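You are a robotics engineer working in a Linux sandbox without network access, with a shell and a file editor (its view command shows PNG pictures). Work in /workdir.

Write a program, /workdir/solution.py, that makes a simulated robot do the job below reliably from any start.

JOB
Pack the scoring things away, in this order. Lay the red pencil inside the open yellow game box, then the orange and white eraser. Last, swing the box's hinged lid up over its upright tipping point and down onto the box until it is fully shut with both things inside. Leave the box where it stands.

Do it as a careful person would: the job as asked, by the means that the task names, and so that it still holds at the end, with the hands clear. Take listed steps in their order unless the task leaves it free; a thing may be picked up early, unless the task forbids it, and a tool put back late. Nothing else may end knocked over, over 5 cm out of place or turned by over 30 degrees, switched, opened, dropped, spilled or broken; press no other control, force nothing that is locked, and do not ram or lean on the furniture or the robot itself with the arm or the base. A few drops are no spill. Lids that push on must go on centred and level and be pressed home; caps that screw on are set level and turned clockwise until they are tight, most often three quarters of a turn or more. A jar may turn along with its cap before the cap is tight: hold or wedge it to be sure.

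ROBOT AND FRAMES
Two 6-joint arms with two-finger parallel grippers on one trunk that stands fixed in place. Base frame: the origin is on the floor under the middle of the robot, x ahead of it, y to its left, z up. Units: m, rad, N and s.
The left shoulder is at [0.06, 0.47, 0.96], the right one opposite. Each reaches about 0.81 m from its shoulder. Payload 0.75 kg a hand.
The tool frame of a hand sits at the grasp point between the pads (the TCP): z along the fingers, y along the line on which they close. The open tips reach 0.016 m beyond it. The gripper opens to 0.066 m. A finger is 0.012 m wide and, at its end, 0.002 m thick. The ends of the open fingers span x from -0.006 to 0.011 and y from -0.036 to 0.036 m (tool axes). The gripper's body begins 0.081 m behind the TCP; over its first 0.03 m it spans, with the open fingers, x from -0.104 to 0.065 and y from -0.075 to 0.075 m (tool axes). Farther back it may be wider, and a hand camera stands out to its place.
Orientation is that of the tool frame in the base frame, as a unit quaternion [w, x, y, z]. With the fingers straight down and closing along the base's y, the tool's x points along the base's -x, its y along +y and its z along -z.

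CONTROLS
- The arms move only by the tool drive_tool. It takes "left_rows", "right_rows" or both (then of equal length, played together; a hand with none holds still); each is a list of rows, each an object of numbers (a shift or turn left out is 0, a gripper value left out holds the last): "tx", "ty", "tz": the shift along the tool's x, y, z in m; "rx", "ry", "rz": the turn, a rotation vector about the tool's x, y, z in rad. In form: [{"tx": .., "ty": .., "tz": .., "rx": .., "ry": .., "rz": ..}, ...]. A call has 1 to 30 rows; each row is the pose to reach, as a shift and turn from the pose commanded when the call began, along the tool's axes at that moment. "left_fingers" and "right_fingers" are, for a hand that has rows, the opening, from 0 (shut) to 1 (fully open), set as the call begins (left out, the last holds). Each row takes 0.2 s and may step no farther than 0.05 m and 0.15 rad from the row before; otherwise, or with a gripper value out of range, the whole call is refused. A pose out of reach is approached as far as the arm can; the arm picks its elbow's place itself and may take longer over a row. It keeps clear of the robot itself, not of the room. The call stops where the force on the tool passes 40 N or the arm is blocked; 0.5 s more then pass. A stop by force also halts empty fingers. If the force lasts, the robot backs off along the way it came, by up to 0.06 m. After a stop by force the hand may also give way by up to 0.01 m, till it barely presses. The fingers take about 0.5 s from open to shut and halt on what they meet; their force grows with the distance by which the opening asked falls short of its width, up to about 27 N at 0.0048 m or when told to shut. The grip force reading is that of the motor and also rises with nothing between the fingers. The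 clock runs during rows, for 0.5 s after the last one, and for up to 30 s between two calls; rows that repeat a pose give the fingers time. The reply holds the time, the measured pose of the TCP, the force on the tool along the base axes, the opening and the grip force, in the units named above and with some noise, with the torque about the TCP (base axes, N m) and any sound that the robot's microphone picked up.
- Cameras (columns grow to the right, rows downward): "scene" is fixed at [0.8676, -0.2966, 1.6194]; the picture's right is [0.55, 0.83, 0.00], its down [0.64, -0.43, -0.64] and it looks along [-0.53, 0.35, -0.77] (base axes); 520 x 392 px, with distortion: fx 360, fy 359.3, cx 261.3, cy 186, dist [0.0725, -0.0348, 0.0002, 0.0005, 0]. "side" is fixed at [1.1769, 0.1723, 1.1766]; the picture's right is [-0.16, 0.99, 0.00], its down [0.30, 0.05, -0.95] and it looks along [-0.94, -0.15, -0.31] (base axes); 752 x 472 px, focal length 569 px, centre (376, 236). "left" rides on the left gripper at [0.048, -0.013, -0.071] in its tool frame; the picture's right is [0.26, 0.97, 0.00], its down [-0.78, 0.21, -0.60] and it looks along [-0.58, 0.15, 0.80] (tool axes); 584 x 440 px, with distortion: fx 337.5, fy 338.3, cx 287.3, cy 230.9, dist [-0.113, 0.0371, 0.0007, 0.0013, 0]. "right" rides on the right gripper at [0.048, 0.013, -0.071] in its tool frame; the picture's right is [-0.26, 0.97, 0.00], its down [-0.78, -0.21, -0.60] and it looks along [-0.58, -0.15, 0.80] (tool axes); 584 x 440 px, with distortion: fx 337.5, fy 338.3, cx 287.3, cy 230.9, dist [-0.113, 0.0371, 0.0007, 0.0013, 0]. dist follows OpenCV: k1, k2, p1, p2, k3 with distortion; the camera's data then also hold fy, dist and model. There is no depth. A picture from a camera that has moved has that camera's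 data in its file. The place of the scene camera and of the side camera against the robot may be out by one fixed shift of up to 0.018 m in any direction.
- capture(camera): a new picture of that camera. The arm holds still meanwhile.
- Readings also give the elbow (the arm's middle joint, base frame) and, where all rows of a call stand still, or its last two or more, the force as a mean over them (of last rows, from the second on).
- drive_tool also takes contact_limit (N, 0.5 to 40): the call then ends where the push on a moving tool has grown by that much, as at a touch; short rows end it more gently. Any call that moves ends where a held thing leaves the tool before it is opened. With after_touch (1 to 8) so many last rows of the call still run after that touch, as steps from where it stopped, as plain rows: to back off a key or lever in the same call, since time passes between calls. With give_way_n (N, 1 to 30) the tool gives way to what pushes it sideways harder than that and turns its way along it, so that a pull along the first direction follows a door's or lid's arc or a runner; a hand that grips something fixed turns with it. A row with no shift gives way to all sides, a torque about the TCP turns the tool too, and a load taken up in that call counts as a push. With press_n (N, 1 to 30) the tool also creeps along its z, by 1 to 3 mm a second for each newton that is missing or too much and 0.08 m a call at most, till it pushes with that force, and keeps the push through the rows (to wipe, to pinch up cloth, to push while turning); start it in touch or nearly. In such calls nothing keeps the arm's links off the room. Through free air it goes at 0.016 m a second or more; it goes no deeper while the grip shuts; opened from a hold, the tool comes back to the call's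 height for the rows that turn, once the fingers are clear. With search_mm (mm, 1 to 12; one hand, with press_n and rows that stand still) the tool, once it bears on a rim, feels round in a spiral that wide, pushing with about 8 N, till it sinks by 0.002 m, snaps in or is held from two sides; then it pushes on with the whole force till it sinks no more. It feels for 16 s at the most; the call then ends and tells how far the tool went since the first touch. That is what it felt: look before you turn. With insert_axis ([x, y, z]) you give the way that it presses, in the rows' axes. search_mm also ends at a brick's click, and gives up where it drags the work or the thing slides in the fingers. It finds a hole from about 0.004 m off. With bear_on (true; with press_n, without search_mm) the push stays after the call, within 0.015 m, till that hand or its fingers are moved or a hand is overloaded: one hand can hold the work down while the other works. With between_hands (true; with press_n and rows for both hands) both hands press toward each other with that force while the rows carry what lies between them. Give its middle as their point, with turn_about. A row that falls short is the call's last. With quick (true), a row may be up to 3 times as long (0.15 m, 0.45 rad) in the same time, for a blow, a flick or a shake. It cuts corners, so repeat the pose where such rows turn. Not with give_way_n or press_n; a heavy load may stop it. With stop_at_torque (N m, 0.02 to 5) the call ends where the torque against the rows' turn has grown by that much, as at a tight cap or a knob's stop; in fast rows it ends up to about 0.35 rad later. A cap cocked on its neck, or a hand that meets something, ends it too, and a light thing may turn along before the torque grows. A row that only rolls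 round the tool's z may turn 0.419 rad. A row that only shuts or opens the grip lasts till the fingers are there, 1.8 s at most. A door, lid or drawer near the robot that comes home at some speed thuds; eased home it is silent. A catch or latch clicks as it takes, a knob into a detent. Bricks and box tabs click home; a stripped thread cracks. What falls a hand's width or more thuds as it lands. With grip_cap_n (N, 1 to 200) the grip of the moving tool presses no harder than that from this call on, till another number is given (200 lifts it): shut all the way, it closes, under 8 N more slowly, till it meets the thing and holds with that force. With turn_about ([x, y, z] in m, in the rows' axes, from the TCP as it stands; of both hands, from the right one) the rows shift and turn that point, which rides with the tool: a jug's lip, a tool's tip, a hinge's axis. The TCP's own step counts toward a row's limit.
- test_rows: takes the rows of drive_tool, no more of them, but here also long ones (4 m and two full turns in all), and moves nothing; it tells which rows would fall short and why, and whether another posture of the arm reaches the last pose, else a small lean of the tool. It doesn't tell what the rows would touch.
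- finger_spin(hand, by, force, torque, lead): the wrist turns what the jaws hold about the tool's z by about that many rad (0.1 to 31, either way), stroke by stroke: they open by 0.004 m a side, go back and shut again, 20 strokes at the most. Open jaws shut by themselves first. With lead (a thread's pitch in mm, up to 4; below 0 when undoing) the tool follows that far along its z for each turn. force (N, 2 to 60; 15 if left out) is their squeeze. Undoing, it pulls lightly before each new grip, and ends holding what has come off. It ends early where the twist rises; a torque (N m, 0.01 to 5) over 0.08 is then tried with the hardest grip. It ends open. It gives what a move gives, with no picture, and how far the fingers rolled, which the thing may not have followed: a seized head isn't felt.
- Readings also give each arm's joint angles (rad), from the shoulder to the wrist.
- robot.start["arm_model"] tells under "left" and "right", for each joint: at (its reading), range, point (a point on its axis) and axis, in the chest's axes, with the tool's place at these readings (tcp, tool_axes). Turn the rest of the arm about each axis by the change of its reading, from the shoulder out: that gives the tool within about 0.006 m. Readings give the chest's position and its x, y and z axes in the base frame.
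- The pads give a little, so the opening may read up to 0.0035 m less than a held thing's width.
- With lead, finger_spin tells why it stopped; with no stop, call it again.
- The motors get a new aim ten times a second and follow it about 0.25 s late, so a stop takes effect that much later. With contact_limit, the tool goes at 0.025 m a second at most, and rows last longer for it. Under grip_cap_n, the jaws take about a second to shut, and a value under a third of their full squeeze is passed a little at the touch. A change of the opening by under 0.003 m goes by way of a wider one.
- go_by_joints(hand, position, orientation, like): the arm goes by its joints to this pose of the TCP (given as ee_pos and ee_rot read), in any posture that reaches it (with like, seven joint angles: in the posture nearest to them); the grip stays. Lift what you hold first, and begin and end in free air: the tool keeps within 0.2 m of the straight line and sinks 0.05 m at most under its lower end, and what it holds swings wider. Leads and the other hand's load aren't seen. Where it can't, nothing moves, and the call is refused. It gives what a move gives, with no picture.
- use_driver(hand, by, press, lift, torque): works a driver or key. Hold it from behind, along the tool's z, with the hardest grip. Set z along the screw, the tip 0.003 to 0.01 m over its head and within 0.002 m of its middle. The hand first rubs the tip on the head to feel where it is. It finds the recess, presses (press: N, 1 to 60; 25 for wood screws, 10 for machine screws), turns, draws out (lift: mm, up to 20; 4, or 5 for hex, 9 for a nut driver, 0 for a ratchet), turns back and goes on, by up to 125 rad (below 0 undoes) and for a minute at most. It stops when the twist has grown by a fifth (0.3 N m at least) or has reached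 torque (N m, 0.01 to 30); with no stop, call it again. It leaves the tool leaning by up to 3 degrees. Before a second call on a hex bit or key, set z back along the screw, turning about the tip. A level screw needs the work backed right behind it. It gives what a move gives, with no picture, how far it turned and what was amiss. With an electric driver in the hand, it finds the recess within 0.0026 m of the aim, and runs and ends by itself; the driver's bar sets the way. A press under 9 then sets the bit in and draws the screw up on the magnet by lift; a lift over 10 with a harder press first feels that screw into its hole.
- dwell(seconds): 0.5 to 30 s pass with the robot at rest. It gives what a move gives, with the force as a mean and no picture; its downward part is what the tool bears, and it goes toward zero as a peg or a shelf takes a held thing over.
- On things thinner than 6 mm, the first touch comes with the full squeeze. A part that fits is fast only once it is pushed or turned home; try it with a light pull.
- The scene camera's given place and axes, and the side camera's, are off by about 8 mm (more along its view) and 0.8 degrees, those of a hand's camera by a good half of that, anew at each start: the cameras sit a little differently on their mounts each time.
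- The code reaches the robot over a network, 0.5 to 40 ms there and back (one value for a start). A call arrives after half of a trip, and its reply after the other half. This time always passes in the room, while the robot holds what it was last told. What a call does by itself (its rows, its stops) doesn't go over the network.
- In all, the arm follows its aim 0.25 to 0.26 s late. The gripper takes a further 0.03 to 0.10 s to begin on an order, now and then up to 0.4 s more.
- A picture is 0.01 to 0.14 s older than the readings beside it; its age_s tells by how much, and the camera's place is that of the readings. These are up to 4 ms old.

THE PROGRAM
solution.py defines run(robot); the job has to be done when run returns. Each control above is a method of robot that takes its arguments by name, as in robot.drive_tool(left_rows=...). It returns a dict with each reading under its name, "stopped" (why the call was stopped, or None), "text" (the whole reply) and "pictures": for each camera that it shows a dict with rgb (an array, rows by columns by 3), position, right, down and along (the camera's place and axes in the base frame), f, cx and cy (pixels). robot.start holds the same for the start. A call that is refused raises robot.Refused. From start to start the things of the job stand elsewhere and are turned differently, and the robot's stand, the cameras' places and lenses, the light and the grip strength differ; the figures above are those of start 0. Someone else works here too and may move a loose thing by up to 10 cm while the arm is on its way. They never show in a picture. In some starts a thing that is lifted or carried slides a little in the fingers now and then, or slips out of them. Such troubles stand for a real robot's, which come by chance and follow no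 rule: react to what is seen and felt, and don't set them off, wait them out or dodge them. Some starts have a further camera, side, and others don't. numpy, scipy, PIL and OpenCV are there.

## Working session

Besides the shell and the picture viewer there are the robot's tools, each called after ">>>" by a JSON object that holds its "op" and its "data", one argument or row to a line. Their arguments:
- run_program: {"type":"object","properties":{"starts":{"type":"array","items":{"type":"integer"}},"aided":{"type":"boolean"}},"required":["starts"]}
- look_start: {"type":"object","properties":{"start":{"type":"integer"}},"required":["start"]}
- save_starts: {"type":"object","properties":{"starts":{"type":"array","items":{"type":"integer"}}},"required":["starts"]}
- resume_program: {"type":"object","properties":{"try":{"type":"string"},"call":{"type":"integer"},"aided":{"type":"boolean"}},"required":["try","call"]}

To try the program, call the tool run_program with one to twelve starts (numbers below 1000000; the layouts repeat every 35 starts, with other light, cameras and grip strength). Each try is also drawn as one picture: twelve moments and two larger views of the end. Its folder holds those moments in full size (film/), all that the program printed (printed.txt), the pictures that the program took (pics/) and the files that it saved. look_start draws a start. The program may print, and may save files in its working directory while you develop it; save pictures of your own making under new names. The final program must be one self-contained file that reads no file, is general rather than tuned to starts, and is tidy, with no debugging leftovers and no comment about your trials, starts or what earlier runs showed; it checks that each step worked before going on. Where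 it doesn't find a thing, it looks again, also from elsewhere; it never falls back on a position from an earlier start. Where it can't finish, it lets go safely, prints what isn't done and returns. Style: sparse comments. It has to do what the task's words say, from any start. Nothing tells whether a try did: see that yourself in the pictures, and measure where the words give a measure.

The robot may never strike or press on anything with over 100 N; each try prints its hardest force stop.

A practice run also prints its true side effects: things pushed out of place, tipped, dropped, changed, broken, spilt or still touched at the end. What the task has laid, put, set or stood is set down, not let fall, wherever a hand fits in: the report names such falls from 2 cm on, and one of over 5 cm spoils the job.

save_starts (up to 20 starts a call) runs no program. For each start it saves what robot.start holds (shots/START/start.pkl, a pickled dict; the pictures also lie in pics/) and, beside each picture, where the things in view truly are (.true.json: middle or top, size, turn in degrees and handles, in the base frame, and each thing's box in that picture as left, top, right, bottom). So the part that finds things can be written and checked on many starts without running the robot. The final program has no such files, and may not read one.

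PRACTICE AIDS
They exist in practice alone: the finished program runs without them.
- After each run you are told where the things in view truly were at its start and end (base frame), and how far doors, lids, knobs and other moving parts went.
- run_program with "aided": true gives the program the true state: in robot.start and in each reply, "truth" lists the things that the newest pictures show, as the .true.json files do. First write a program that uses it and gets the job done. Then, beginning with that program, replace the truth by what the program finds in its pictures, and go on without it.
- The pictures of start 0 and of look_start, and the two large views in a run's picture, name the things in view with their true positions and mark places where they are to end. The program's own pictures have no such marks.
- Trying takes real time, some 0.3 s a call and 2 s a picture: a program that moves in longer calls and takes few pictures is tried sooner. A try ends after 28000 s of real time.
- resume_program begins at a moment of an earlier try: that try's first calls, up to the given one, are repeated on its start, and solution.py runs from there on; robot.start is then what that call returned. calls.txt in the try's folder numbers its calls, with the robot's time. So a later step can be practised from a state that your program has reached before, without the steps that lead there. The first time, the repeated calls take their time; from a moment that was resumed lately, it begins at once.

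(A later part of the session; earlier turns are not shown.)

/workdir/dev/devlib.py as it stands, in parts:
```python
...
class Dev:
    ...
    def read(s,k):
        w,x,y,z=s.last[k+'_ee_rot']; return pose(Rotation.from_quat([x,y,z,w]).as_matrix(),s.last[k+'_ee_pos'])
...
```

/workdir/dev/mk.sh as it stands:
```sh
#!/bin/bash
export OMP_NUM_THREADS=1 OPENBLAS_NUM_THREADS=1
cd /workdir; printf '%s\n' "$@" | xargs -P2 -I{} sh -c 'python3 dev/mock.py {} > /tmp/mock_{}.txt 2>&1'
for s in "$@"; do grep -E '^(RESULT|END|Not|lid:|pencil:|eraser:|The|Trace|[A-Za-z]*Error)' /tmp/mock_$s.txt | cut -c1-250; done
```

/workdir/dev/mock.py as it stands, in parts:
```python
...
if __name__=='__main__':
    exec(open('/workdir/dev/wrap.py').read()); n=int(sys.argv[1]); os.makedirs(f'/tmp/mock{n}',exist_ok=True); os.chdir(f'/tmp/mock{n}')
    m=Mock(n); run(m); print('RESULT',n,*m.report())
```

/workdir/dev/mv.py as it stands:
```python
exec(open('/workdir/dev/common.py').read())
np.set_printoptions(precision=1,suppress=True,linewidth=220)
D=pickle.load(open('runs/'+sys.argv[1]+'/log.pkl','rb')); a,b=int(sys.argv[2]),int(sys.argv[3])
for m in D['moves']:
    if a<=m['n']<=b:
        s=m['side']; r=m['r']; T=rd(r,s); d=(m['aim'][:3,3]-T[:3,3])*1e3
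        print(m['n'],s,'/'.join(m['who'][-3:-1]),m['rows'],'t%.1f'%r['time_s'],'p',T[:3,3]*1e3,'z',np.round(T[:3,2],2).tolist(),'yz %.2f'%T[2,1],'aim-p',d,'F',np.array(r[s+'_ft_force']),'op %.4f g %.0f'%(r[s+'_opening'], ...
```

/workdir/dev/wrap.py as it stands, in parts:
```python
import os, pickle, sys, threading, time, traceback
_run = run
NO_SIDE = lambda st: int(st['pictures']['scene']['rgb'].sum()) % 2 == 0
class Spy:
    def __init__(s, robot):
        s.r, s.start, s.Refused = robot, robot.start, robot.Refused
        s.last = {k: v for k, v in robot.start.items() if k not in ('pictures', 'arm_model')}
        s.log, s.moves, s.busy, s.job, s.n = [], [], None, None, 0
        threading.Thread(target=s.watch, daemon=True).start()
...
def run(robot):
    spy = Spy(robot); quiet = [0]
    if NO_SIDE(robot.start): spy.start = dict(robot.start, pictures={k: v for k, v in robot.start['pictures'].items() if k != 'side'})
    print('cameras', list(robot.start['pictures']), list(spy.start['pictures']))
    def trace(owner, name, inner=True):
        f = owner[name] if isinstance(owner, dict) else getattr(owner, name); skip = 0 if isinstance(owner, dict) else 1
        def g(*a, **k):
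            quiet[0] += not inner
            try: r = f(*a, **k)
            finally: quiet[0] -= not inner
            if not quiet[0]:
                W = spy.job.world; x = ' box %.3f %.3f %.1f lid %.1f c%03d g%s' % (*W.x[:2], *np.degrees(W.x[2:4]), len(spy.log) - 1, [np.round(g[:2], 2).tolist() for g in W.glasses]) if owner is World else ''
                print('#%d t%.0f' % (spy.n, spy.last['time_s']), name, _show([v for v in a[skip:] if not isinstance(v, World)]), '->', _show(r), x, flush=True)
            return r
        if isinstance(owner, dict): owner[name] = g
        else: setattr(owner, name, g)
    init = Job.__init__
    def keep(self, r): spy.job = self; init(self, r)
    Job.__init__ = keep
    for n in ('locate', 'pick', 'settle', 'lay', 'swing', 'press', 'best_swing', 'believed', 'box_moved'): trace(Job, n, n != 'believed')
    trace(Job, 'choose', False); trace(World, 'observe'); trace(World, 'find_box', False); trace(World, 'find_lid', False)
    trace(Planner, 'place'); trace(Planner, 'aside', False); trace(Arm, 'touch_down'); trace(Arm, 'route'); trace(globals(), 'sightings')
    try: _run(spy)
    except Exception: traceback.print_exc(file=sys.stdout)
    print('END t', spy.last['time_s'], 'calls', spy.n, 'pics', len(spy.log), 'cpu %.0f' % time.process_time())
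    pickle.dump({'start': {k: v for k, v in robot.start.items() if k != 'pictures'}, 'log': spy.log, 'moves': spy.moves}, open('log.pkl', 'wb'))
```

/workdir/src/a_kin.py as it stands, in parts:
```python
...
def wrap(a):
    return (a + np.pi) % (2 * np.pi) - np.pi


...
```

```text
#102 t147 observe [scene] -> fit(157 0.87 n276)  box 0.361 -0.174 5.3 lid 148.8 c011 g[[0.74, 0.15]]
#102 t147 box_moved [] -> False 
#120 t165 touch_down [0.7440] -> 0.7442 
#122 t168 lay [place(c0.59 (0.496 -0.117 0.744 5))] -> True 
#122 t168 route [[0.896, 0.488, 1.273, -0.623, 1.346, -1.159]] -> route(c0.44 n35) 
#125 t175 observe [right] -> fit(113 0.84 n210)  box 0.360 -0.173 5.2 lid 148.8 c012 g[[0.74, 0.15]]
#125 t175 believed [eraser, right] -> [(0.491 -0.114 0.744 4) s0.69 v1.00] 
#125 t175 locate [eraser] -> (0.491 -0.114 0.744 4) 
#125 t175 best_swing [0] -> [right, swing(c0.89 e-1 f-1 [[2.6, 0.49, -0.24, 0.2], [0.11, 0.63, 0.49, 0.24]])] 
#125 t175 best_swing [0] -> [right, swing(c0.89 e-1 f-1 [[2.6, 0.49, -0.24, 0.2], [0.11, 0.63, 0.49, 0.24]])] 
#125 t175 route [[0.562, -0.324, 1.587, -0.189, 1.78, -1.665]] -> route(c0.46 n55) 
#127 t182 observe [right] -> fit(168 0.84 n311)  box 0.361 -0.173 5.2 lid 148.9 c013 g[[0.74, 0.15]]
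#127 t182 best_swing [0] -> [right, swing(c0.89 e-1 f-1 [[2.6, 0.49, -0.24, 0.2], [0.11, 0.63, 0.49, 0.24]])] 
#128 t184 route [[-0.119, -0.016, 2.584, 0.94, 1.385, -0.465]] -> route(c0.58 n70) 
#130 t190 observe [right] -> fit(45 0.80 n92)  box 0.361 -0.173 5.2 lid 149.4 c014 g[[0.74, 0.15]]
   #138 g/swing/follow/send heard: click
#139 t216 find_lid [[scene]] -> True  box 0.362 -0.172 6.1 lid 2.2 c015 g[[0.74, 0.15]]
#139 t216 swing [0] -> None 
#139 t216 route [[0.334, 0.853, 0.973, 0.302, 1.027, 2.309]] -> route(c0.51 n49) 
#161 t243 touch_down [0.7770, 2] -> 0.7771 
#163 t246 route [[0.531, 0.482, 1.109, 0.239, 1.106, 2.094]] -> route(c0.24 n26) 
#165 t248 observe [right] -> fit(75 0.84 n152)  box 0.362 -0.171 6.3 lid -2.9 c016 g[[0.74, 0.15]]
#165 t248 press [] -> True 
#165 t248 route [[-0.3, -0.34, 1.585, 0.0, 1.6, 0.0]] -> route(c0.65 n79) 
END t 252.9 calls 166 pics 17 cpu 24

start 8: the program ran to its end; ended at 207 s after 130 calls; force stops 0; side effects: none; picture: runs/013_start8/film.png
truly, at the start (base frame, m): pencil middle [0.532, -0.375, 0.744], turned 30.0 degrees; game box top [0.5, -0.108, 0.743], turned 80.0 degrees; eraser middle [0.544, 0.123, 0.746], turned 12.0 degrees; game box lid middle [0.238, -0.064, 0.85], turned to 150.0 degrees (shut 0.0, open 150.0)
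truly, at the end (base frame, m): game box top [0.501, -0.102, 0.743], turned 80.0 degrees; eraser middle [0.457, -0.046, 0.75], turned -10.0 degrees; game box lid middle [0.507, -0.104, 0.777], turned to -0.0 degrees (shut 0.0, open 150.0)
truly, parts that move: game box lid turns from 0 (shut) to 150 (open) degrees: 150 at the start, -0 to 150 on the way, -0 at the end
2) s0.89 v1.00] 
#71 t101 touch_down [0.7400] -> 0.7440 
#71 t101 settle [left, 0.7400] -> 0.0040 
#73 t105 pick [left, eraser, (0.530 0.121 0.740 12), grasp(c2.82 pitch -20 open 0.050 place(c2.26 (0.455 -0.057 0.744 -10)))] -> None 
#73 t105 place [eraser, (0.003 -0.000 0.017 -180), [-0.729, 0.909, 1.069, 0.343, 0.982, -1.102]] -> place(c2.25 (0.455 -0.057 0.744 -10)) 
#73 t105 route [[-0.961, 1.021, 0.784, 0.137, 0.957, -0.885], arr] -> route(c0.40 n27) 
#76 t108 observe [scene] -> fit(136 0.82 n262)  box 0.359 -0.085 350.3 lid 150.0 c014 g[[0.73, 0.15]]
#76 t108 observe [side] -> fit(186 0.76 n403)  box 0.359 -0.085 350.3 lid 150.0 c014 g[[0.73, 0.15]]
#76 t108 box_moved [] -> False 
#88 t120 touch_down [0.7440] -> 0.7452 
#90 t124 lay [place(c2.26 (0.455 -0.057 0.744 -10))] -> True 
#90 t124 route [[0.3, -0.34, 1.585, 0.0, 1.6, 0.0]] -> route(c1.17 n120) 
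#91 t129 route [[0.437, 0.346, 1.455, 0.729, 1.191, 1.073]] -> route(c0.55 n67) 
#93 t133 observe [right] -> fit(112 0.80 n223)  box 0.359 -0.085 350.3 lid 150.0 c015 g[[0.73, 0.15]]
#93 t133 believed [eraser, right] -> [(0.441 -0.048 0.744 168) s0.84 v1.00] 
#93 t133 locate [eraser] -> (0.441 -0.048 0.744 168) 
#93 t133 best_swing [0] -> [right, swing(c0.91 e-1 f-1 [[2.62, 0.49, -0.49, 0.2], [0.09, 0.63, 0.24, 0.24]])] 
#93 t133 best_swing [0] -> [right, swing(c0.91 e-1 f-1 [[2.62, 0.49, -0.49, 0.2], [0.09, 0.63, 0.24, 0.24]])] 
#93 t133 route [[1.325, 0.066, 1.235, 0.07, 1.723, 1.433]] -> route(c0.52 n63) 
#95 t139 observe [right] -> fit(180 0.79 n371)  box 0.358 -0.084 350.3 lid 149.8 c016 g[[0.73, 0.15]]
#95 t139 best_swing [0] -> [right, swing(c0.91 e-1 f-1 [[2.62, 0.49, -0.49, 0.2], [0.09, 0.63, 0.24, 0.24]])] 
#96 t142 route [[0.458, -0.026, 2.574, 1.388, 1.096, -0.206]] -> route(c0.73 n90) 
#98 t146 observe [right] -> fit(40 0.82 n78)  box 0.358 -0.084 350.2 lid 149.9 c017 g[[0.73, 0.15]]
   #106 g/swing/follow/send heard: click
#108 t171 find_lid [[scene, side]] -> True  box 0.358 -0.080 350.1 lid -0.4 c019 g[[0.73, 0.15]]
#108 t171 swing [0] -> None 
#108 t171 route [[0.384, 0.783, 1.107, 0.299, 0.951, 2.341]] -> route(c0.54 n49) 
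#125 t196 touch_down [0.7770, 2] -> 0.7799 
#127 t199 route [[0.241, 0.338, 1.429, 0.718, 0.996, 2.026]] -> route(c0.30 n33) 
#129 t201 observe [right] -> fit(79 0.66 n224)  box 0.356 -0.077 349.9 lid -0.5 c020 g[[0.73, 0.15]]
#129 t201 press [] -> True 
#129 t201 route [[-0.3, -0.34, 1.585, 0.0, 1.6, 0.0]] -> route(c0.51 n62) 
END t 206.9 calls 130 pics 21 cpu 30

start 9: the program ran to its end; ended at 247 s after 141 calls; force stops 0; side effects: none; picture: runs/013_start9/film.png
truly, at the start (base frame, m): pencil middle [0.379, -0.306, 0.744], turned 46.0 degrees; game box top [0.466, -0.076, 0.743], turned 91.0 degrees; eraser middle [0.578, 0.203, 0.746], turned 67.0 degrees; game box lid middle [0.2, -0.082, 0.85], turned to 150.0 degrees (shut 0.0, open 150.0)
truly, at the end (base frame, m): pencil middle [0.456, -0.115, 0.748], turned -179.0 degrees; game box top [0.466, -0.072, 0.743], turned 91.0 degrees; eraser middle [0.41, -0.021, 0.75], turned 1.0 degrees; game box lid middle [0.472, -0.072, 0.777], turned to -0.0 degrees (shut 0.0, open 150.0); yellow-backed silver whale card middle [0.403, -0.597, 0.746]; yellow-backed red crane card middle [0.402, -0.598, 0.745]; yellow-backed speckled hen card middle [0.401, -0.6, 0.744]; yellow-backed starfish card middle [0.406, -0.603, 0.742]; yellow-backed dark blue hen card middle [0.405, -0.604, 0.741]; blue-backed grey heron card middle [0.407, -0.694, 0.744]; blue-backed golden carp card middle [0.404, -0.702, 0.746]; blue-backed green snail card middle [0.405, -0.692, 0.742]; blue-backed green carp card middle [0.407, -0.698, 0.745]; blue-backed blue whale card middle [0.402, -0.693, 0.741]; blue-backed golden pheasant card middle [0.407, -0.703, 0.745]; blue-backed pink moth card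 middle [0.399, -0.697, 0.74]
truly, parts that move: game box lid turns from 0 (shut) to 150 (open) degrees: 150 at the start, -0 to 150 on the way, -0 at the end
012 g[[0.68, 0.31]]
#66 t121 sightings [left, eraser, [0.556, 0.274, 0.74], [0.1700, 0.1700]] -> [(0.564 0.278 0.740 -118) s0.85 v1.00] 
#79 t135 touch_down [0.7400] -> 0.7431 
#79 t135 settle [left, 0.7400] -> 0.0031 
#81 t138 pick [left, eraser, (0.556 0.275 0.740 -114), grasp(c2.03 pitch -20 open 0.050 place(c1.50 (0.414 -0.033 0.744 1)))] -> None 
#81 t138 place [eraser, (0.003 -0.000 0.017 -180), [-0.498, 0.852, 1.17, 0.387, 1.145, -1.746]] -> place(c1.51 (0.414 -0.033 0.744 1)) 
#81 t138 route [[-1.06, 1.015, 0.792, 0.33, 1.182, -1.175], arr] -> route(c0.59 n47) 
#83 t143 observe [scene] -> fit(122 0.82 n236)  box 0.325 -0.079 0.7 lid 149.4 c013 g[[0.68, 0.31]]
#83 t143 box_moved [] -> False 
#96 t156 touch_down [0.7440] -> 0.7479 
#98 t159 lay [place(c1.50 (0.414 -0.033 0.744 1))] -> True 
#98 t159 route [[-0.891, 0.676, 0.888, -0.409, 1.457, -0.744]] -> route(c0.42 n30) 
#101 t163 observe [left] -> fit(131 0.79 n270)  box 0.327 -0.081 0.6 lid 149.4 c014 g[[0.68, 0.31]]
#101 t163 believed [eraser, left] -> [(0.403 -0.028 0.744 4) s0.77 v1.00] 
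#101 t163 locate [eraser] -> (0.403 -0.028 0.744 4) 
#101 t163 best_swing [0] -> [right, swing(c0.91 e-1 f-1 [[2.61, 0.49, -0.49, 0.2], [0.09, 0.63, 0.24, 0.24]])] 
#101 t163 best_swing [0] -> [right, swing(c0.91 e-1 f-1 [[2.61, 0.49, -0.49, 0.2], [0.09, 0.63, 0.24, 0.24]])] 
#101 t163 route [[0.3, -0.34, 1.585, 0.0, 1.6, 0.0]] -> route(c0.83 n101) 
#102 t170 route [[0.913, 0.225, 0.9, -0.357, 1.738, -2.357]] -> route(c0.77 n95) 
#105 t179 observe [right] -> fit(208 0.85 n384)  box 0.328 -0.081 0.7 lid 149.4 c015 g[[0.68, 0.31]]
#105 t179 best_swing [0] -> [right, swing(c0.91 e-1 f-1 [[2.61, 0.49, -0.49, 0.2], [0.09, 0.63, 0.24, 0.24]])] 
#106 t182 route [[0.373, 0.016, 2.508, 1.177, 1.248, -0.221]] -> route(c0.75 n91) 
#109 t190 observe [right] -> fit(43 0.83 n83)  box 0.328 -0.081 0.6 lid 149.6 c016 g[[0.68, 0.31]]
   #117 g/swing/follow/send heard: click
#118 t215 find_lid [[scene]] -> True  box 0.326 -0.077 0.7 lid 0.5 c017 g[[0.68, 0.31]]
#118 t215 swing [0] -> None 
#118 t215 route [[0.479, 0.809, 1.057, 0.261, 0.949, 2.456]] -> route(c0.54 n45) 
#136 t237 touch_down [0.7770, 2] -> 0.7803 
#138 t240 route [[0.39, 0.514, 1.054, 0.471, 1.233, 2.515]] -> route(c0.20 n21) 
#140 t242 observe [right] -> fit(94 0.74 n220)  box 0.325 -0.078 0.5 lid -0.6 c018 g[[0.68, 0.31]]
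#140 t242 press [] -> True 
#140 t242 route [[-0.3, -0.34, 1.585, 0.0, 1.6, 0.0]] -> route(c0.63 n77) 
END t 247.0 calls 141 pics 19 cpu 28

start 11: the program ran to its end; ended at 227 s after 130 calls; force stops 0; side effects: none; picture: runs/013_start11/film.png
truly, at the start (base frame, m): pencil middle [0.417, -0.302, 0.744], turned -10.0 degrees; game box top [0.457, 0.019, 0.743], turned 88.0 degrees; eraser middle [0.424, 0.236, 0.746], turned 179.0 degrees; game box lid middle [0.191, 0.026, 0.85], turned to 150.0 degrees (shut 0.0, open 150.0)
truly, at the end (base frame, m): pencil middle [0.459, -0.015, 0.748], turned 179.0 degrees; game box top [0.458, 0.021, 0.743], turned 88.0 degrees; eraser middle [0.408, 0.074, 0.75], turned 179.0 degrees; game box lid middle [0.464, 0.021, 0.777], turned to -0.0 degrees (shut 0.0, open 150.0); yellow-backed silver whale card middle [0.303, -0.596, 0.746]; yellow-backed golden moth card middle [0.301, -0.597, 0.744]; yellow-backed speckled hen card middle [0.302, -0.6, 0.744]; yellow-backed starfish card middle [0.307, -0.603, 0.742]; yellow-backed turtle card middle [0.296, -0.601, 0.741]; blue-backed grey heron card middle [0.308, -0.694, 0.744]; blue-backed green carp card middle [0.308, -0.698, 0.745]; blue-backed golden carp card middle [0.305, -0.702, 0.746]; blue-backed green snail card middle [0.306, -0.692, 0.742]; blue-backed golden pheasant card middle [0.307, -0.703, 0.745]; blue-backed brown snail card middle [0.308, -0.706, 0.744]; blue-backed yellow fish card middle [0.304, -0.709, 0.742]
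truly, parts that move: game box lid turns from 0 (shut) to 150 (open) degrees: 150 at the start, -0 to 150 on the way, -0 at the end; dial turns from 0 (shut) to 355 (open) degrees: 0 at the start, 0 to 0 on the way, 0 at the end
t110 touch_down [0.7400] -> 0.7412 
#68 t110 settle [left, 0.7400] -> 0.0012 
#70 t114 pick [left, eraser, (0.441 0.243 0.740 176), grasp(c1.01 pitch -0 open 0.050 place(c0.65 (0.414 0.069 0.744 179)))] -> None 
#70 t114 place [eraser, (0.002 0.000 0.016 -180), [-0.56, 0.545, 1.723, -0.002, 0.867, 2.613]] -> place(c0.66 (0.414 0.069 0.744 179)) 
#70 t114 route [[-0.851, 0.804, 1.168, -0.0, 1.169, 2.31], arr] -> route(c0.54 n39) 
#72 t118 observe [scene] -> fit(181 0.85 n332)  box 0.323 0.026 -1.1 lid 151.3 c009 g[[0.58, 0.31], [0.8, 0.29]]
#72 t118 box_moved [] -> False 
#84 t131 touch_down [0.7440] -> 0.7448 
#86 t134 lay [place(c0.65 (0.414 0.069 0.744 179))] -> True 
#86 t134 route [[-1.007, 0.604, 0.934, 0.433, 1.749, 0.988]] -> route(c0.39 n30) 
#89 t138 observe [left] -> fit(100 0.80 n203)  box 0.322 0.026 -1.2 lid 151.1 c010 g[[0.58, 0.32], [0.8, 0.29]]
#89 t138 believed [eraser, left] -> [(0.420 0.072 0.744 0) s0.64 v1.00] 
#89 t138 locate [eraser] -> (0.420 0.072 0.744 0) 
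#89 t138 best_swing [0] -> [right, swing(c0.90 e-1 f-1 [[2.62, 0.63, -0.49, 0.2], [0.09, 0.63, 0.24, 0.24]])] 
#89 t138 best_swing [0] -> [right, swing(c0.90 e-1 f-1 [[2.62, 0.63, -0.49, 0.2], [0.09, 0.63, 0.24, 0.24]])] 
#89 t138 route [[0.3, -0.34, 1.585, 0.0, 1.6, 0.0]] -> route(c0.85 n104) 
#90 t146 route [[1.444, 0.288, 0.982, 0.095, 1.789, 1.288]] -> route(c0.99 n121) 
#92 t152 observe [right] -> fit(163 0.75 n369)  box 0.321 0.026 -1.2 lid 150.4 c011 g[[0.58, 0.32], [0.8, 0.29]]
#92 t152 best_swing [0] -> [right, swing(c0.90 e-1 f-1 [[2.62, 0.63, -0.49, 0.2], [0.09, 0.63, 0.24, 0.24]])] 
#93 t154 route [[0.796, 0.008, 2.292, 1.238, 0.945, 0.187]] -> route(c0.67 n81) 
#95 t157 observe [right] -> fit(79 0.82 n157)  box 0.320 0.026 -1.3 lid 150.2 c012 g[[0.58, 0.31], [0.8, 0.29]]
   #103 g/swing/follow/send heard: click
#104 t182 find_lid [[scene]] -> True  box 0.315 0.030 -2.2 lid 1.9 c013 g[[0.58, 0.31], [0.8, 0.29]]
#104 t182 swing [0] -> None 
#104 t182 route [[-0.3, -0.34, 1.585, 0.0, 1.6, 0.0]] -> route(c0.88 n92) 
#106 t193 route [[-0.65, 0.876, 0.924, 0.061, 0.946, -0.152]] -> route(c0.84 n99) 
#125 t216 touch_down [0.7770, 2] -> 0.7791 
#127 t219 route [[-0.584, 0.685, 0.881, -0.643, 1.618, -0.769]] -> route(c0.26 n27) 
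#129 t223 observe [left] -> fit(99 0.86 n189)  box 0.317 0.030 -2.3 lid -1.8 c014 g[[0.58, 0.31], [0.8, 0.29]]
#129 t223 press [] -> True 
#129 t223 route [[0.3, -0.34, 1.585, 0.0, 1.6, 0.0]] -> route(c0.73 n89) 
END t 227.4 calls 130 pics 15 cpu 20

start 15: the program ran to its end; ended at 272 s after 147 calls; force stops 0; side effects: none; picture: runs/013_start15/film.png
truly, at the start (base frame, m): pencil middle [0.344, -0.25, 0.744], turned 97.0 degrees; game box top [0.55, -0.046, 0.743], turned 30.0 degrees; eraser middle [0.406, 0.396, 0.746], turned 74.0 degrees; game box lid middle [0.415, 0.183, 0.85], turned to 150.0 degrees (shut 0.0, open 150.0)
truly, at the end (base frame, m): pencil middle [0.557, -0.072, 0.748], turned -90.0 degrees; game box top [0.549, -0.041, 0.743], turned 31.0 degrees; eraser middle [0.478, -0.033, 0.75], turned 180.0 degrees; game box lid middle [0.552, -0.047, 0.777], turned to -0.0 degrees (shut 0.0, open 150.0); blue-backed golden carp card middle [0.404, -0.602, 0.746]; blue-backed golden pheasant card middle [0.407, -0.603, 0.745]; blue-backed green carp card middle [0.407, -0.598, 0.745]; blue-backed grey heron card middle [0.407, -0.594, 0.744]; yellow-backed silver whale card middle [0.403, -0.497, 0.746]; yellow-backed white egret card middle [0.403, -0.497, 0.745]; blue-backed brown snail card middle [0.407, -0.606, 0.744]; blue-backed green snail card middle [0.405, -0.592, 0.742]; yellow-backed golden moth card middle [0.4, -0.497, 0.744]; yellow-backed night moth card middle [0.399, -0.497, 0.743]; blue-backed yellow fish card middle [0.403, -0.609, 0.742]; yellow-backed turtle card middle [0.395, -0.501, 0.741]
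truly, parts that move: game box lid turns from 0 (shut) to 150 (open) degrees: 150 at the start, -0 to 150 on the way, -0 at the end; dial turns from 0 (shut) to 355 (open) degrees: 0 at the start, 0 to 0 on the way, 0 at the end
8, 0.4]]
#66 t122 sightings [left, eraser, [0.43, 0.315, 0.74], [0.1700, 0.1700]] -> [(0.433 0.317 0.740 -106) s0.98 v1.00] 
#78 t135 touch_down [0.7400] -> 0.7448 
#78 t135 settle [left, 0.7400] -> 0.0048 
#80 t139 pick [left, eraser, (0.430 0.315 0.740 -106), grasp(c5.26 pitch 30 open 0.050 place(c4.05 (0.485 -0.028 0.744 -180)))] -> None 
#80 t139 place [eraser, (0.001 -0.000 0.018 -180), [-0.075, 0.55, 1.853, -0.646, 0.962, -0.926]] -> place(c4.10 (0.486 -0.029 0.744 -180)) 
#80 t139 route [[-0.971, 0.953, 0.977, 0.455, 0.804, 1.86], arr] -> route(c2.57 n132) 
#83 t151 observe [scene] -> fit(182 0.84 n342)  box 0.478 0.071 300.3 lid 149.0 c011 g[[0.68, 0.4]]
#83 t151 box_moved [] -> False 
#102 t170 touch_down [0.7440] -> 0.7455 
#104 t173 lay [place(c4.05 (0.485 -0.028 0.744 -180))] -> True 
#104 t173 route [[-1.039, 0.669, 1.125, 0.621, 0.834, 1.985]] -> route(c0.31 n21) 
#107 t176 observe [left] -> fit(88 0.76 n196)  box 0.478 0.076 300.0 lid 148.9 c012 g[[0.68, 0.4]]
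#107 t176 believed [eraser, left] -> [(0.487 -0.033 0.744 176) s0.72 v1.00] 
#107 t176 locate [eraser] -> (0.487 -0.033 0.744 176) 
#107 t176 best_swing [0] -> [right, swing(c0.91 e-1 f-1 [[2.6, 0.35, -0.24, 0.2], [0.11, 0.63, 0.49, 0.24]])] 
#107 t176 best_swing [0] -> [right, swing(c0.91 e-1 f-1 [[2.6, 0.35, -0.24, 0.2], [0.11, 0.63, 0.49, 0.24]])] 
#107 t176 route [[0.3, -0.34, 1.585, 0.0, 1.6, 0.0]] -> route(c0.90 n110) 
#109 t189 route [[1.104, -0.005, 1.332, 0.231, 1.111, 1.949]] -> route(c0.79 n97) 
#111 t194 observe [right] -> fit(186 0.83 n353)  box 0.479 0.075 300.0 lid 149.2 c013 g[[0.68, 0.4]]
#111 t194 best_swing [0] -> [right, swing(c0.89 e-1 f-1 [[2.6, 0.35, -0.24, 0.2], [0.11, 0.63, 0.49, 0.24]])] 
#112 t196 route [[1.4, 0.729, 1.464, -1.858, 0.618, -1.964]] -> route(c0.65 n79) 
#115 t209 observe [right] -> fit(28 0.75 n63)  box 0.479 0.075 300.0 lid 149.3 c014 g[[0.68, 0.4]]
   #123 g/swing/follow/send heard: click
#124 t236 find_lid [[scene]] -> True  box 0.477 0.079 301.4 lid 2.3 c015 g[[0.68, 0.4]]
#124 t236 swing [0] -> None 
#124 t236 route [[0.571, 0.761, 1.102, -0.12, 1.113, 0.616]] -> route(c0.71 n71) 
#142 t262 touch_down [0.7770, 2] -> 0.7771 
#144 t265 route [[0.685, 0.576, 0.993, 0.245, 1.189, 1.437]] -> route(c0.19 n19) 
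#146 t267 observe [right] -> fit(77 0.84 n154)  box 0.477 0.079 301.3 lid -1.8 c016 g[[0.68, 0.4]]
#146 t267 press [] -> True 
#146 t267 route [[-0.3, -0.34, 1.585, 0.0, 1.6, 0.0]] -> route(c0.72 n88) 
END t 271.8 calls 147 pics 17 cpu 32

start 19: the program ran to its end; ended at 233 s after 133 calls; force stops 0; side effects: none; picture: runs/013_start19/film.png
truly, at the start (base frame, m): pencil middle [0.383, -0.158, 0.744], turned -25.0 degrees; game box top [0.481, 0.096, 0.743], turned 102.0 degrees; eraser middle [0.474, 0.345, 0.746], turned -5.0 degrees; game box lid middle [0.221, 0.041, 0.85], turned to 150.0 degrees (shut 0.0, open 150.0); yellow-backed silver whale card middle [0.403, -0.496, 0.746]; yellow-backed white egret card middle [0.404, -0.497, 0.745]; yellow-backed red crane card middle [0.403, -0.498, 0.745]; yellow-backed golden moth card middle [0.401, -0.497, 0.744]; yellow-backed night moth card middle [0.4, -0.497, 0.743]; yellow-backed speckled hen card middle [0.402, -0.5, 0.744]; yellow-backed sand crab card middle [0.398, -0.499, 0.742]; yellow-backed turtle card middle [0.396, -0.501, 0.741]; yellow-backed purple crab card middle [0.394, -0.499, 0.74]; yellow-backed starfish card middle [0.407, -0.503, 0.742]; yellow-backed dark blue hen card middle [0.406, -0.504, 0.741]; blue-backed golden carp card middle [0.405, -0.602, 0.746]
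truly, at the end (base frame, m): game box top [0.482, 0.09, 0.743], turned 102.0 degrees; game box lid middle [0.487, 0.091, 0.777], turned to -0.0 degrees (shut 0.0, open 150.0); blue-backed golden carp card middle [0.405, -0.602, 0.746]; yellow-backed silver whale card middle [0.403, -0.496, 0.746]; blue-backed golden pheasant card middle [0.407, -0.603, 0.745]; blue-backed green carp card middle [0.408, -0.598, 0.745]; yellow-backed white egret card middle [0.404, -0.497, 0.745]; yellow-backed red crane card middle [0.403, -0.498, 0.745]; blue-backed grey heron card middle [0.408, -0.594, 0.744]; yellow-backed speckled hen card middle [0.402, -0.5, 0.744]; blue-backed green snail card middle [0.406, -0.592, 0.742]; blue-backed brown snail card middle [0.408, -0.606, 0.744]; blue-backed blue whale card middle [0.403, -0.593, 0.741]; blue-backed red beetle card middle [0.406, -0.607, 0.743]; yellow-backed turtle card middle [0.396, -0.501, 0.741]; yellow-backed starfish card middle [0.407, -0.503, 0.742]
truly, parts that move: game box lid turns from 0 (shut) to 150 (open) degrees: 150 at the start, -0 to 150 on the way, -0 at the end; dial turns from 0 (shut) to 355 (open) degrees: 0 at the start, 0 to 0 on the way, 0 at the end
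3 g[[0.67, 0.4]]
#58 t111 sightings [left, eraser, [0.463, 0.35, 0.74], [0.1700, 0.1700]] -> [(0.462 0.349 0.740 174) s0.92 v1.00] 
#71 t125 touch_down [0.7400] -> 0.7427 
#71 t125 settle [left, 0.7400] -> 0.0027 
#73 t128 pick [left, eraser, (0.463 0.349 0.740 176), grasp(c0.81 pitch -0 open 0.050 place(c0.53 (0.425 0.108 0.744 42)))] -> None 
#73 t128 place [eraser, (0.002 0.000 0.016 -180), [-0.288, 0.513, 1.79, -0.008, 0.832, -0.18]] -> place(c0.54 (0.425 0.108 0.744 42)) 
#73 t128 route [[-0.777, 0.739, 1.293, 0.0, 1.109, -1.508], arr] -> route(c0.62 n47) 
#76 t134 observe [scene] -> fit(153 0.82 n297)  box 0.342 0.068 11.9 lid 149.1 c015 g[[0.67, 0.4]]
#76 t134 observe [side] -> fit(200 0.83 n380)  box 0.342 0.068 11.9 lid 149.1 c015 g[[0.67, 0.4]]
#76 t134 box_moved [] -> False 
#91 t150 touch_down [0.7440] -> 0.7459 
#93 t152 lay [place(c0.53 (0.425 0.108 0.744 42))] -> True 
#93 t152 route [[-0.921, 0.335, 1.443, 0.307, 1.518, 0.501]] -> route(c0.48 n40) 
#96 t159 observe [left] -> fit(95 0.72 n226)  box 0.342 0.066 11.9 lid 149.1 c016 g[[0.67, 0.4]]
#96 t159 believed [eraser, left] -> [(0.426 0.116 0.744 42) s0.87 v1.00] 
#96 t159 locate [eraser] -> (0.426 0.116 0.744 42) 
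#96 t159 best_swing [0] -> [left, swing(c0.92 e1 f-1 [[2.6, 0.49, -0.49, 0.2], [0.09, 0.63, 0.24, 0.24]])] 
#96 t159 best_swing [0] -> [left, swing(c0.92 e1 f-1 [[2.6, 0.49, -0.49, 0.2], [0.09, 0.63, 0.24, 0.24]])] 
#96 t159 route [[-1.045, 0.101, 1.139, -0.435, 1.865, -1.063]] -> route(c0.28 n33) 
#98 t167 observe [left] -> fit(178 0.82 n342)  box 0.342 0.066 11.9 lid 149.1 c017 g[[0.67, 0.4]]
#98 t167 best_swing [0] -> [left, swing(c0.92 e1 f-1 [[2.6, 0.49, -0.49, 0.2], [0.09, 0.63, 0.24, 0.24]])] 
#99 t170 route [[-0.609, -0.068, 2.614, -1.538, 0.99, 0.18]] -> route(c0.66 n80) 
#101 t173 observe [left] -> fit(42 0.84 n81)  box 0.341 0.066 12.0 lid 149.2 c018 g[[0.67, 0.4]]
   #109 g/swing/follow/send heard: click
#111 t198 find_lid [[scene, side]] -> True  box 0.341 0.062 11.8 lid 1.4 c020 g[[0.67, 0.4]]
#111 t198 swing [0] -> None 
#111 t198 route [[-0.459, 0.846, 0.945, -0.119, 1.186, -2.518]] -> route(c0.72 n67) 
#128 t223 touch_down [0.7770, 2] -> 0.7784 
#130 t226 route [[-0.463, 0.356, 1.333, -0.647, 1.296, -0.944]] -> route(c0.36 n40) 
#132 t229 observe [left] -> fit(98 0.85 n188)  box 0.341 0.062 11.9 lid -2.0 c021 g[[0.67, 0.4]]
#132 t229 press [] -> True 
#132 t229 route [[0.3, -0.34, 1.585, 0.0, 1.6, 0.0]] -> route(c0.55 n67) 
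END t 233.3 calls 133 pics 22 cpu 37
```

```bash
cd /workdir; python3 - <<'E'
s=open('dev/wrap.py').read()
s=s.replace("_run = run\n","_run = run\n_print, _trace, _notes = print, [], []\ndef print(*a, **k):\n    l = ' '.join(map(str, a)); _trace.append(l); open('trace.txt', 'a').write(l + '\\n')\n    if not l.lstrip().startswith('#') or 'stopped' in l or 'short' in l: _print(l[:200], flush=True)\n",1)
s=s.replace("except Exception: traceback.print_exc(file=sys.stdout)","except Exception: traceback.print_exc(file=sys.stdout); print(traceback.format_exc())")
s=s.replace("print('cameras', list(robot.start['pictures']), list(spy.start['pictures']))","print('side', 'side' in robot.start['pictures'], 'used', 'side' in spy.start['pictures'])")
open('dev/wrap.py','w').write(s)
s=open('dev/mk.sh').read().replace("2>&1'","2>&1; cat /tmp/mock{}/trace.txt | grep \"^ *#\" > /tmp/mock_{}.trace; rm /tmp/mock{}/trace.txt'")
open('dev/mk.sh','w').write(s)
E
grep -v "observe\|route \|believed" runs/013_start33/printed.txt | cut -c1-200 | sed -n '9,36p'; echo; grep -v "observe\|route \|believed" runs/013_start5/printed.txt | cut -c1-200 | sed -n '1,30p'; grep -h "^pencil:\|^eraser:\|^lid:\|stopped\|short" runs/013*/printed.txt | sort | uniq -c
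```

```text
#25 t39 place [pencil, (0.002 -0.000 0.017 180), [0.225, 0.594, 1.66, 0.233, 0.889, 1.492]] -> place(c0.66 (0.418 -0.041 0.744 -76)) 
#28 t45 box_moved [] -> False 
#44 t62 touch_down [0.7440] -> 0.7430 
#46 t64 lay [place(c0.62 (0.418 -0.041 0.744 -76))] -> True 
#49 t68 locate [pencil] -> (0.420 -0.042 0.744 104) 
#54 t79 locate [eraser] -> (0.414 0.156 0.740 -78) 
#54 t79 choose [eraser, (0.414 0.156 0.740 -78), 0] -> [8.5907, left, None] 
#54 t79 best_swing [1.7453] -> [left, swing(c0.79 e-1 f-1 [[2.62, 0.49, -0.24, 0.24], [1.75, 0.49, 0.24, 0.2]])] 
#56 t86 best_swing [1.7453] -> [left, swing(c0.79 e-1 f-1 [[2.62, 0.49, -0.24, 0.24], [1.75, 0.49, 0.24, 0.2]])] 
#68 t110 find_lid [[scene, side]] -> True  box 0.432 0.104 283.7 lid 100.1 c015 g[[0.63, 0.25]]
#68 t110 swing [1.7453] -> None 
#71 t119 locate [eraser] -> (0.415 0.170 0.740 102) 
#71 t119 choose [eraser, (0.415 0.170 0.740 102), 1] -> [7.5765, left, grasp(c4.58 pitch 30 open 0.050 place(c3.94 (0.625 0.379 0.740 120)))] 
#75 t142 sightings [left, eraser, [0.415, 0.17, 0.74], [0.1700, 0.1700]] -> [(0.412 0.167 0.740 -82) s0.97 v1.00] 
#87 t156 touch_down [0.7400] -> 0.7451 
#87 t156 settle [left, 0.7400] -> 0.0051 
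#89 t159 pick [left, eraser, (0.415 0.170 0.740 102), grasp(c4.58 pitch 30 open 0.050 place(c3.94 (0.625 0.379 0.740 120)))] -> None 
#106 t180 touch_down [0.7400] -> 0.7431 
#108 t183 lay [place(c3.94 (0.625 0.379 0.740 120))] -> False 
#111 t187 locate [eraser] -> (0.627 0.380 0.740 122) 
#111 t187 choose [eraser, (0.627 0.380 0.740 122), 0] -> [3.1804, left, None] 
#111 t187 best_swing [2.6180] -> [left, swing(c0.77 e-1 f-1 [[1.75, 0.35, 0.24, 0.2], [2.62, 0.49, -0.24, 0.24]])] 
#113 t197 best_swing [2.6180] -> [left, swing(c0.77 e-1 f-1 [[1.75, 0.49, 0.24, 0.2], [2.62, 0.49, -0.24, 0.24]])] 
#125 t223 find_lid [[scene, side]] -> True  box 0.432 0.104 283.4 lid 149.9 c022 g[[0.63, 0.25]]
#125 t223 swing [2.6180] -> None 
#128 t235 locate [eraser] -> (0.627 0.384 0.740 122) 
#128 t235 choose [eraser, (0.627 0.384 0.740 122), 1] -> [1.3872, left, grasp(c1.39 pitch -20 open 0.050 place(c0.91 (0.474 0.021 0.744 -77)))] 
#131 t243 sightings [left, eraser, [0.626, 0.384, 0.74], [0.1700, 0.1700]] -> [(0.625 0.383 0.740 120) s0.78 v1.00] 

cameras ['scene', 'right', 'left', 'side'] ['scene', 'right', 'left']
#3 t7 find_box [[scene]] -> True  box 0.387 0.015 25.0 lid 148.7 c000 g[]
#6 t13 locate [pencil] -> (0.469 -0.167 0.740 128) 
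#6 t13 choose [pencil, (0.469 -0.167 0.740 128), 0] -> [2.8232, right, grasp(c2.82 pitch -40 open 0.036 place(c1.65 (0.504 0.077 0.744 55)))] 
#9 t21 sightings [right, pencil, [0.469, -0.166, 0.74], [0.1700, 0.1700]] -> [(0.481 -0.165 0.740 128) s0.41 v0.64] 
#23 t36 touch_down [0.7400] -> 0.7419 
#23 t36 settle [right, 0.7400] -> 0.0019 
pencil: the fingers missed the pencil
#29 t47 locate [pencil] -> (0.564 -0.154 0.740 130) 
#29 t47 choose [pencil, (0.564 -0.154 0.740 130), 0] -> [3.0531, right, grasp(c3.05 pitch -30 open 0.036 place(c1.57 (0.508 0.055 0.744 24)))] 
#32 t56 sightings [right, pencil, [0.564, -0.154, 0.74], [0.1700, 0.1700]] -> [(0.562 -0.153 0.740 129) s0.59 v0.72] 
#49 t73 touch_down [0.7400] -> 0.7399 
#49 t73 settle [right, 0.7400] -> -0.0001 
#51 t77 pick [right, pencil, (0.564 -0.154 0.740 130), grasp(c3.05 pitch -30 open 0.036 place(c1.57 (0.508 0.055 0.744 24)))] -> None 
#51 t77 place [pencil, (0.005 -0.001 0.020 -180), [0.741, 0.973, 0.983, -0.59, 1.131, 1.924]] -> place(c2.07 (0.517 0.035 0.744 24)) 
   #52 carry/take/follow/send stopped in row 10 (right hand): the held thing left the tool; the commanded pose is now the measured one
pencil: stopped in row 10 (right hand): the held thing left the tool; the commanded pose is now the measured one
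the pencil slipped out
#56 t94 locate [pencil] -> (0.586 -0.091 0.740 156) 
#56 t94 choose [pencil, (0.586 -0.091 0.740 156), 0] -> [3.7791, right, grasp(c3.78 pitch -30 open 0.036 place(c1.50 (0.507 0.056 0.744 24)))] 
#60 t108 sightings [right, pencil, [0.586, -0.092, 0.74], [0.1700, 0.1700]] -> [(0.589 -0.091 0.740 156) s0.55 v0.68] 
#85 t134 touch_down [0.7400] -> 0.7403 
#85 t134 settle [right, 0.7400] -> 0.0003 
#87 t138 pick [right, pencil, (0.586 -0.091 0.740 156), grasp(c3.78 pitch -30 open 0.036 place(c1.50 (0.507 0.056 0.744 24)))] -> None 
#87 t138 place [pencil, (0.005 -0.001 0.020 -180), [0.757, 1.004, 0.884, -0.53, 0.934, 1.479]] -> place(c2.01 (0.516 0.036 0.744 24)) 
#89 t142 box_moved [] -> False 
#114 t168 touch_down [0.7440] -> 0.7463 
#116 t171 lay [place(c1.50 (0.507 0.056 0.744 24))] -> True 
#119 t181 locate [pencil] -> (0.517 0.041 0.744 24) 
#123 t190 locate [eraser] -> (0.400 0.310 0.740 142) 
      1    #52 carry/take/follow/send stopped in row 10 (right hand): the held thing left the tool; the commanded pose is now the measured one
      1    #71 carry/take/follow/send stopped in row 8 (right hand): the held thing left the tool; the commanded pose is now the measured one
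     12 eraser: no hand can get at the eraser
      1 eraser: stopped in row 8 (right hand): the held thing left the tool; the commanded pose is now the measured one
      2 eraser: the eraser has moved
      1 eraser: the eraser is not under the hand
      1 eraser: the left arm has no free path
      1 pencil: stopped in row 10 (right hand): the held thing left the tool; the commanded pose is now the measured one
      1 pencil: the fingers missed the pencil
```

```bash
cd /workdir; grep -v "observe\|believed" runs/013_start33/printed.txt | cut -c1-200 | sed -n '/#131 /,$p' | head -16; python3 dev/mv.py 013_start33 129 165 | cut -c1-170 | awk 'NR<5 || NR>9'; grep -l "row 8" runs/013*/printed.txt; grep -l "no free path" runs/013*/printed.txt
```

```text
#131 t243 sightings [left, eraser, [0.626, 0.384, 0.74], [0.1700, 0.1700]] -> [(0.625 0.383 0.740 120) s0.78 v1.00] 
#144 t257 touch_down [0.7400] -> 0.7434 
#144 t257 settle [left, 0.7400] -> 0.0034 
#146 t260 pick [left, eraser, (0.627 0.384 0.740 122), grasp(c1.39 pitch -20 open 0.050 place(c0.91 (0.474 0.021 0.744 -77)))] -> None 
#146 t260 place [eraser, (0.003 0.000 0.017 -180), [-0.047, 0.837, 1.204, -0.371, 0.94, 1.194]] -> place(c0.91 (0.474 0.022 0.744 -77)) 
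#146 t260 route [[-0.761, 0.882, 1.056, -0.236, 0.923, 0.694], arr] -> route(cinf n0) 
eraser: the left arm has no free path
#147 t264 route [[-0.048, 0.839, 1.205, -0.364, 0.936, 1.193], arr] -> route(c0.05 n3) 
#163 t280 touch_down [0.7400] -> 0.7428 
#165 t283 route [[-0.028, 0.521, 1.1, -0.473, 1.262, -2.323]] -> route(c0.57 n45) 
#169 t291 locate [eraser] -> (0.627 0.381 0.740 118) 
#169 t291 choose [eraser, (0.627 0.381 0.740 118), 0] -> [1.4165, left, grasp(c1.42 pitch -20 open 0.050 place(c0.91 (0.474 0.021 0.744 -77)))] 
#170 t294 route [[-0.048, 0.852, 1.18, -0.366, 0.959, 1.223]] -> route(c0.65 n47) 
#173 t302 sightings [left, eraser, [0.626, 0.381, 0.74], [0.1700, 0.1700]] -> [(0.688 0.309 0.740 120) s0.55 v1.00] 
eraser: the eraser has moved
#174 t304 route [[-0.087, 0.445, 1.279, -0.083, 1.031, 2.486]] -> route(c0.39 n28) 
129 left pick/fingers 1 t237.4 p [ 587.8  354.9 1001.4] z [0.47, 0.26, -0.85] yz 0.01 aim-p [5.1 0.6 4.8] F [-2.6  1.2 -1.6] op 0.0502 g 0 
130 left take/follow 24 t242.8 p [624.2 385.  795.8] z [0.17, -0.33, -0.93] yz -0.03 aim-p [-31.3 -29.5 210.4] F [ 3.5 -0.2  5.7] op 0.0502 g 0 
132 left pick/follow 3 t244.6 p [621.6 383.9 794.3] z [0.17, -0.34, -0.93] yz -0.03 aim-p [3.8 3.  1.7] F [1.5 0.1 2.2] op 0.0502 g 0 
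133 left pick/follow 6 t246.3 p [619.9 382.7 770.9] z [0.16, -0.33, -0.93] yz -0.04 aim-p [ 2.4 -0.2 25. ] F [-5.4  0.8  4.6] op 0.0502 g 0 
139 left g/touch_down 2 t251.9 p [619.9 382.5 761. ] z [0.16, -0.34, -0.93] yz -0.04 aim-p [ 4.  -0.3  2.6] F [-12.1   2.3   9.3] op 0.0492 g 0 
140 left g/touch_down 2 t252.9 p [620.1 382.6 760.9] z [0.16, -0.34, -0.93] yz -0.04 aim-p [ 3.8 -0.4  0.7] F [-16.2   1.9  11.3] op 0.0489 g 0 
141 left touch_down/ease 2 t253.8 p [620.1 382.6 760.9] z [0.16, -0.34, -0.93] yz -0.04 aim-p [ 3.8 -0.4 -1.3] F [-16.3   1.6   7. ] op 0.0494 g 0 
142 left touch_down/ease 2 t254.8 p [619.9 382.5 761. ] z [0.16, -0.34, -0.93] yz -0.04 aim-p [ 4.  -0.3  3.4] F [-11.7   1.5   4.4] op 0.0496 g 0 
143 left touch_down/ease 2 t255.7 p [619.7 382.4 761.1] z [0.16, -0.34, -0.93] yz -0.04 aim-p [ 4.2 -0.2  6.6] F [-5.2  0.7  1.6] op 0.0500 g 0 
144 left touch_down/ease 2 t256.6 p [619.5 382.3 761.2] z [0.16, -0.34, -0.93] yz -0.04 aim-p [ 4.4 -0.1  9. ] F [-1.   0.8 -0.8] op 0.0500 g 0 
145 left pick/fingers 4 t258.2 p [619.2 382.2 761.1] z [0.16, -0.33, -0.93] yz -0.04 aim-p [ 4.7 -0.  11.1] F [ 1.4  1.2 -1. ] op 0.0212 g 22 
146 left pick/follow 7 t260.1 p [622.2 383.4 794.6] z [0.16, -0.34, -0.93] yz -0.03 aim-p [  1.7  -1.2 -22.4] F [-0.9 -0.6 -8.8] op 0.0212 g 23 
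147 left line/follow 3 t263.7 p [623.8 382.9 806.4] z [0.17, -0.34, -0.93] yz -0.03 aim-p [ 9.3  1.8 17.4] F [ 7.1  0.  -7.9] op 0.0212 g 24 
148 left take/follow 3 t264.9 p [620.2 383.9 795.8] z [0.17, -0.34, -0.93] yz -0.03 aim-p [12.5  0.2 38.1] F [ 2.4 -0.8  4.4] op 0.0212 g 23 
149 left line/follow 5 t266.4 p [622.3 383.6 775.9] z [0.17, -0.34, -0.93] yz -0.03 aim-p [ 1.8  1.8 21.3] F [-17.5   2.6   4.4] op 0.0212 g 23 
150 left g/touch_down 2 t267.3 p [622.6 383.4 773.8] z [0.17, -0.34, -0.93] yz -0.03 aim-p [ 6.1 -1.5  7.1] F [-18.4   0.5   5.4] op 0.0212 g 23 
151 left g/touch_down 2 t268.3 p [622.9 383.3 772.4] z [0.17, -0.34, -0.93] yz -0.03 aim-p [ 5.8 -1.4  6.5] F [-18.    1.9   5.2] op 0.0212 g 23 
152 left g/touch_down 2 t269.2 p [623.3 383.1 770. ] z [0.17, -0.34, -0.93] yz -0.03 aim-p [ 5.4 -1.2  6.9] F [-17.4   1.4   4.1] op 0.0212 g 23 
153 left g/touch_down 2 t270.1 p [624.  382.5 769.4] z [0.18, -0.34, -0.92] yz -0.02 aim-p [ 4.7 -0.6  5.5] F [-9.8  1.1  5.2] op 0.0212 g 23 
154 left g/touch_down 2 t271.1 p [623.6 382.5 766.5] z [0.17, -0.34, -0.93] yz -0.03 aim-p [ 5.1 -0.6  6.4] F [-12.3   0.6   5.3] op 0.0212 g 23 
155 left g/touch_down 2 t272.0 p [624.  382.3 765.7] z [0.18, -0.34, -0.92] yz -0.02 aim-p [ 4.7 -0.4  5.2] F [-8.6  0.8  4.9] op 0.0212 g 22 
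156 left g/touch_down 2 t272.9 p [624.  382.3 762.7] z [0.18, -0.34, -0.92] yz -0.02 aim-p [ 4.7 -0.4  6.2] F [-10.3   1.2   5. ] op 0.0212 g 23 
157 left g/touch_down 2 t273.9 p [624.1 382.2 761.6] z [0.18, -0.34, -0.92] yz -0.02 aim-p [ 4.6 -0.3  5.3] F [-12.9   1.4   6.4] op 0.0212 g 23 
158 left g/touch_down 2 t274.8 p [624.4 382.1 761.6] z [0.18, -0.34, -0.92] yz -0.02 aim-p [ 4.3 -0.2  3.3] F [-15.3   0.9   7.1] op 0.0212 g 23 
159 left g/touch_down 2 t275.7 p [625.  381.8 761.4] z [0.18, -0.34, -0.92] yz -0.02 aim-p [3.7 0.1 1.5] F [-17.    1.9   8.8] op 0.0212 g 23 
160 left touch_down/ease 2 t276.7 p [625.1 381.7 761.5] z [0.18, -0.34, -0.92] yz -0.02 aim-p [ 3.6  0.2 -0.6] F [-10.3   1.6   4. ] op 0.0212 g 23 
161 left touch_down/ease 2 t277.6 p [623.5 381.5 761.2] z [0.17, -0.34, -0.93] yz -0.03 aim-p [5.2 0.4 6.7] F [-1.  -0.1 -1.5] op 0.0212 g 24 
162 left touch_down/ease 2 t278.5 p [622.1 381.6 761.2] z [0.17, -0.34, -0.93] yz -0.03 aim-p [ 6.6  0.3 13. ] F [ 2.6 -0.6 -4. ] op 0.0212 g 23 
163 left touch_down/ease 2 t279.5 p [621.1 381.8 761.1] z [0.16, -0.34, -0.93] yz -0.04 aim-p [ 7.6  0.1 17.7] F [ 4.9  0.6 -5.3] op 0.0212 g 23 
164 left set_down/release 3 t280.8 p [620.  381.4 761.3] z [0.15, -0.34, -0.93] yz -0.04 aim-p [ 8.7  0.5 21.2] F [ 2.1  0.5 -6.1] op 0.0331 g 0 
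165 left line/follow 6 t282.6 p [620.4 379.7 806. ] z [0.16, -0.34, -0.93] yz -0.04 aim-p [  8.3   2.2 -23.5] F [ 3.2  0.4 -7.5] op 0.0331 g 0 
runs/013_start6/printed.txt
runs/013_start33/printed.txt
```

```bash
cd /workdir; cat dev/q5.py; grep -h "has moved\|not under\|missed" -B4 -A8 runs/01[123]*/printed.txt | grep "locate" | cut -c1-80 | head -40
```

```text
exec(open('/workdir/dev/q1.py').read().split("if __name__=='__main__':\n  for s")[0])
rng=np.random.default_rng(int(sys.argv[1])); n=0; res={}
for s in range(int(sys.argv[1]),35,2):
    st,W,th,P=setup(s)
    for kind in(PENCIL,ERASER):
        for j in range(4):
            a=rng.uniform(0,6.283); d=rng.uniform(0.06,0.1); T=shifted(th[kind],d*np.array([np.cos(a),np.sin(a),0])); b=thing_balls(kind,T)[:,:3]
            ins=inside_by(b,W.box).max()
            if ins>-0.01 or T[0,3]<0.29: continue
            far=min(np.linalg.norm(p.chain.shoulder[:2]-T[:2,3]) for p in P.values()); best=(np.inf,)
            for lid in(WIDE_OPEN,PROPPED):
                for k,p in P.items():
                    g=p.grasps(kind,T,lid)
                    if g and g[0].cost<best[0]: best=(g[0].cost,lid,k,g[0])
                if best[0]<np.inf: break
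            n+=1
            if best[0]>2.2: print(s,kind.name,T[:2,3],'far %.3f wall %.3f'%(far,-ins),'NONE' if best[0]==np.inf else 'c%.2f lid %.0f %s pitch %.0f open %.3f'%(best[0],np.degrees(best[1]),best[2],np.degrees(best[3].pitch),best[3].opening),flush=True)
print(n)
#56 t104 locate [eraser] -> (0.623 0.108 0.740 48) 
#81 t165 locate [eraser] -> (0.491 0.191 0.740 102) 
#15 t36 locate [pencil] -> (0.256 -0.161 0.740 78) 
#16 t42 locate [pencil] -> (0.547 -0.228 0.740 129) 
#62 t104 locate [eraser] -> (0.387 0.228 0.740 20) 
#15 t36 locate [pencil] -> (0.342 -0.275 0.740 100) 
#15 t30 locate [pencil] -> (0.291 -0.117 0.740 160) 
#71 t104 locate [eraser] -> (0.510 0.211 0.740 -166) 
#88 t125 locate [eraser] -> (0.508 0.213 0.740 16) 
#62 t108 locate [eraser] -> (0.430 0.315 0.740 -106) 
#177 t309 locate [eraser] -> (0.690 0.309 0.740 120) 
#29 t47 locate [pencil] -> (0.564 -0.154 0.740 130) 
```

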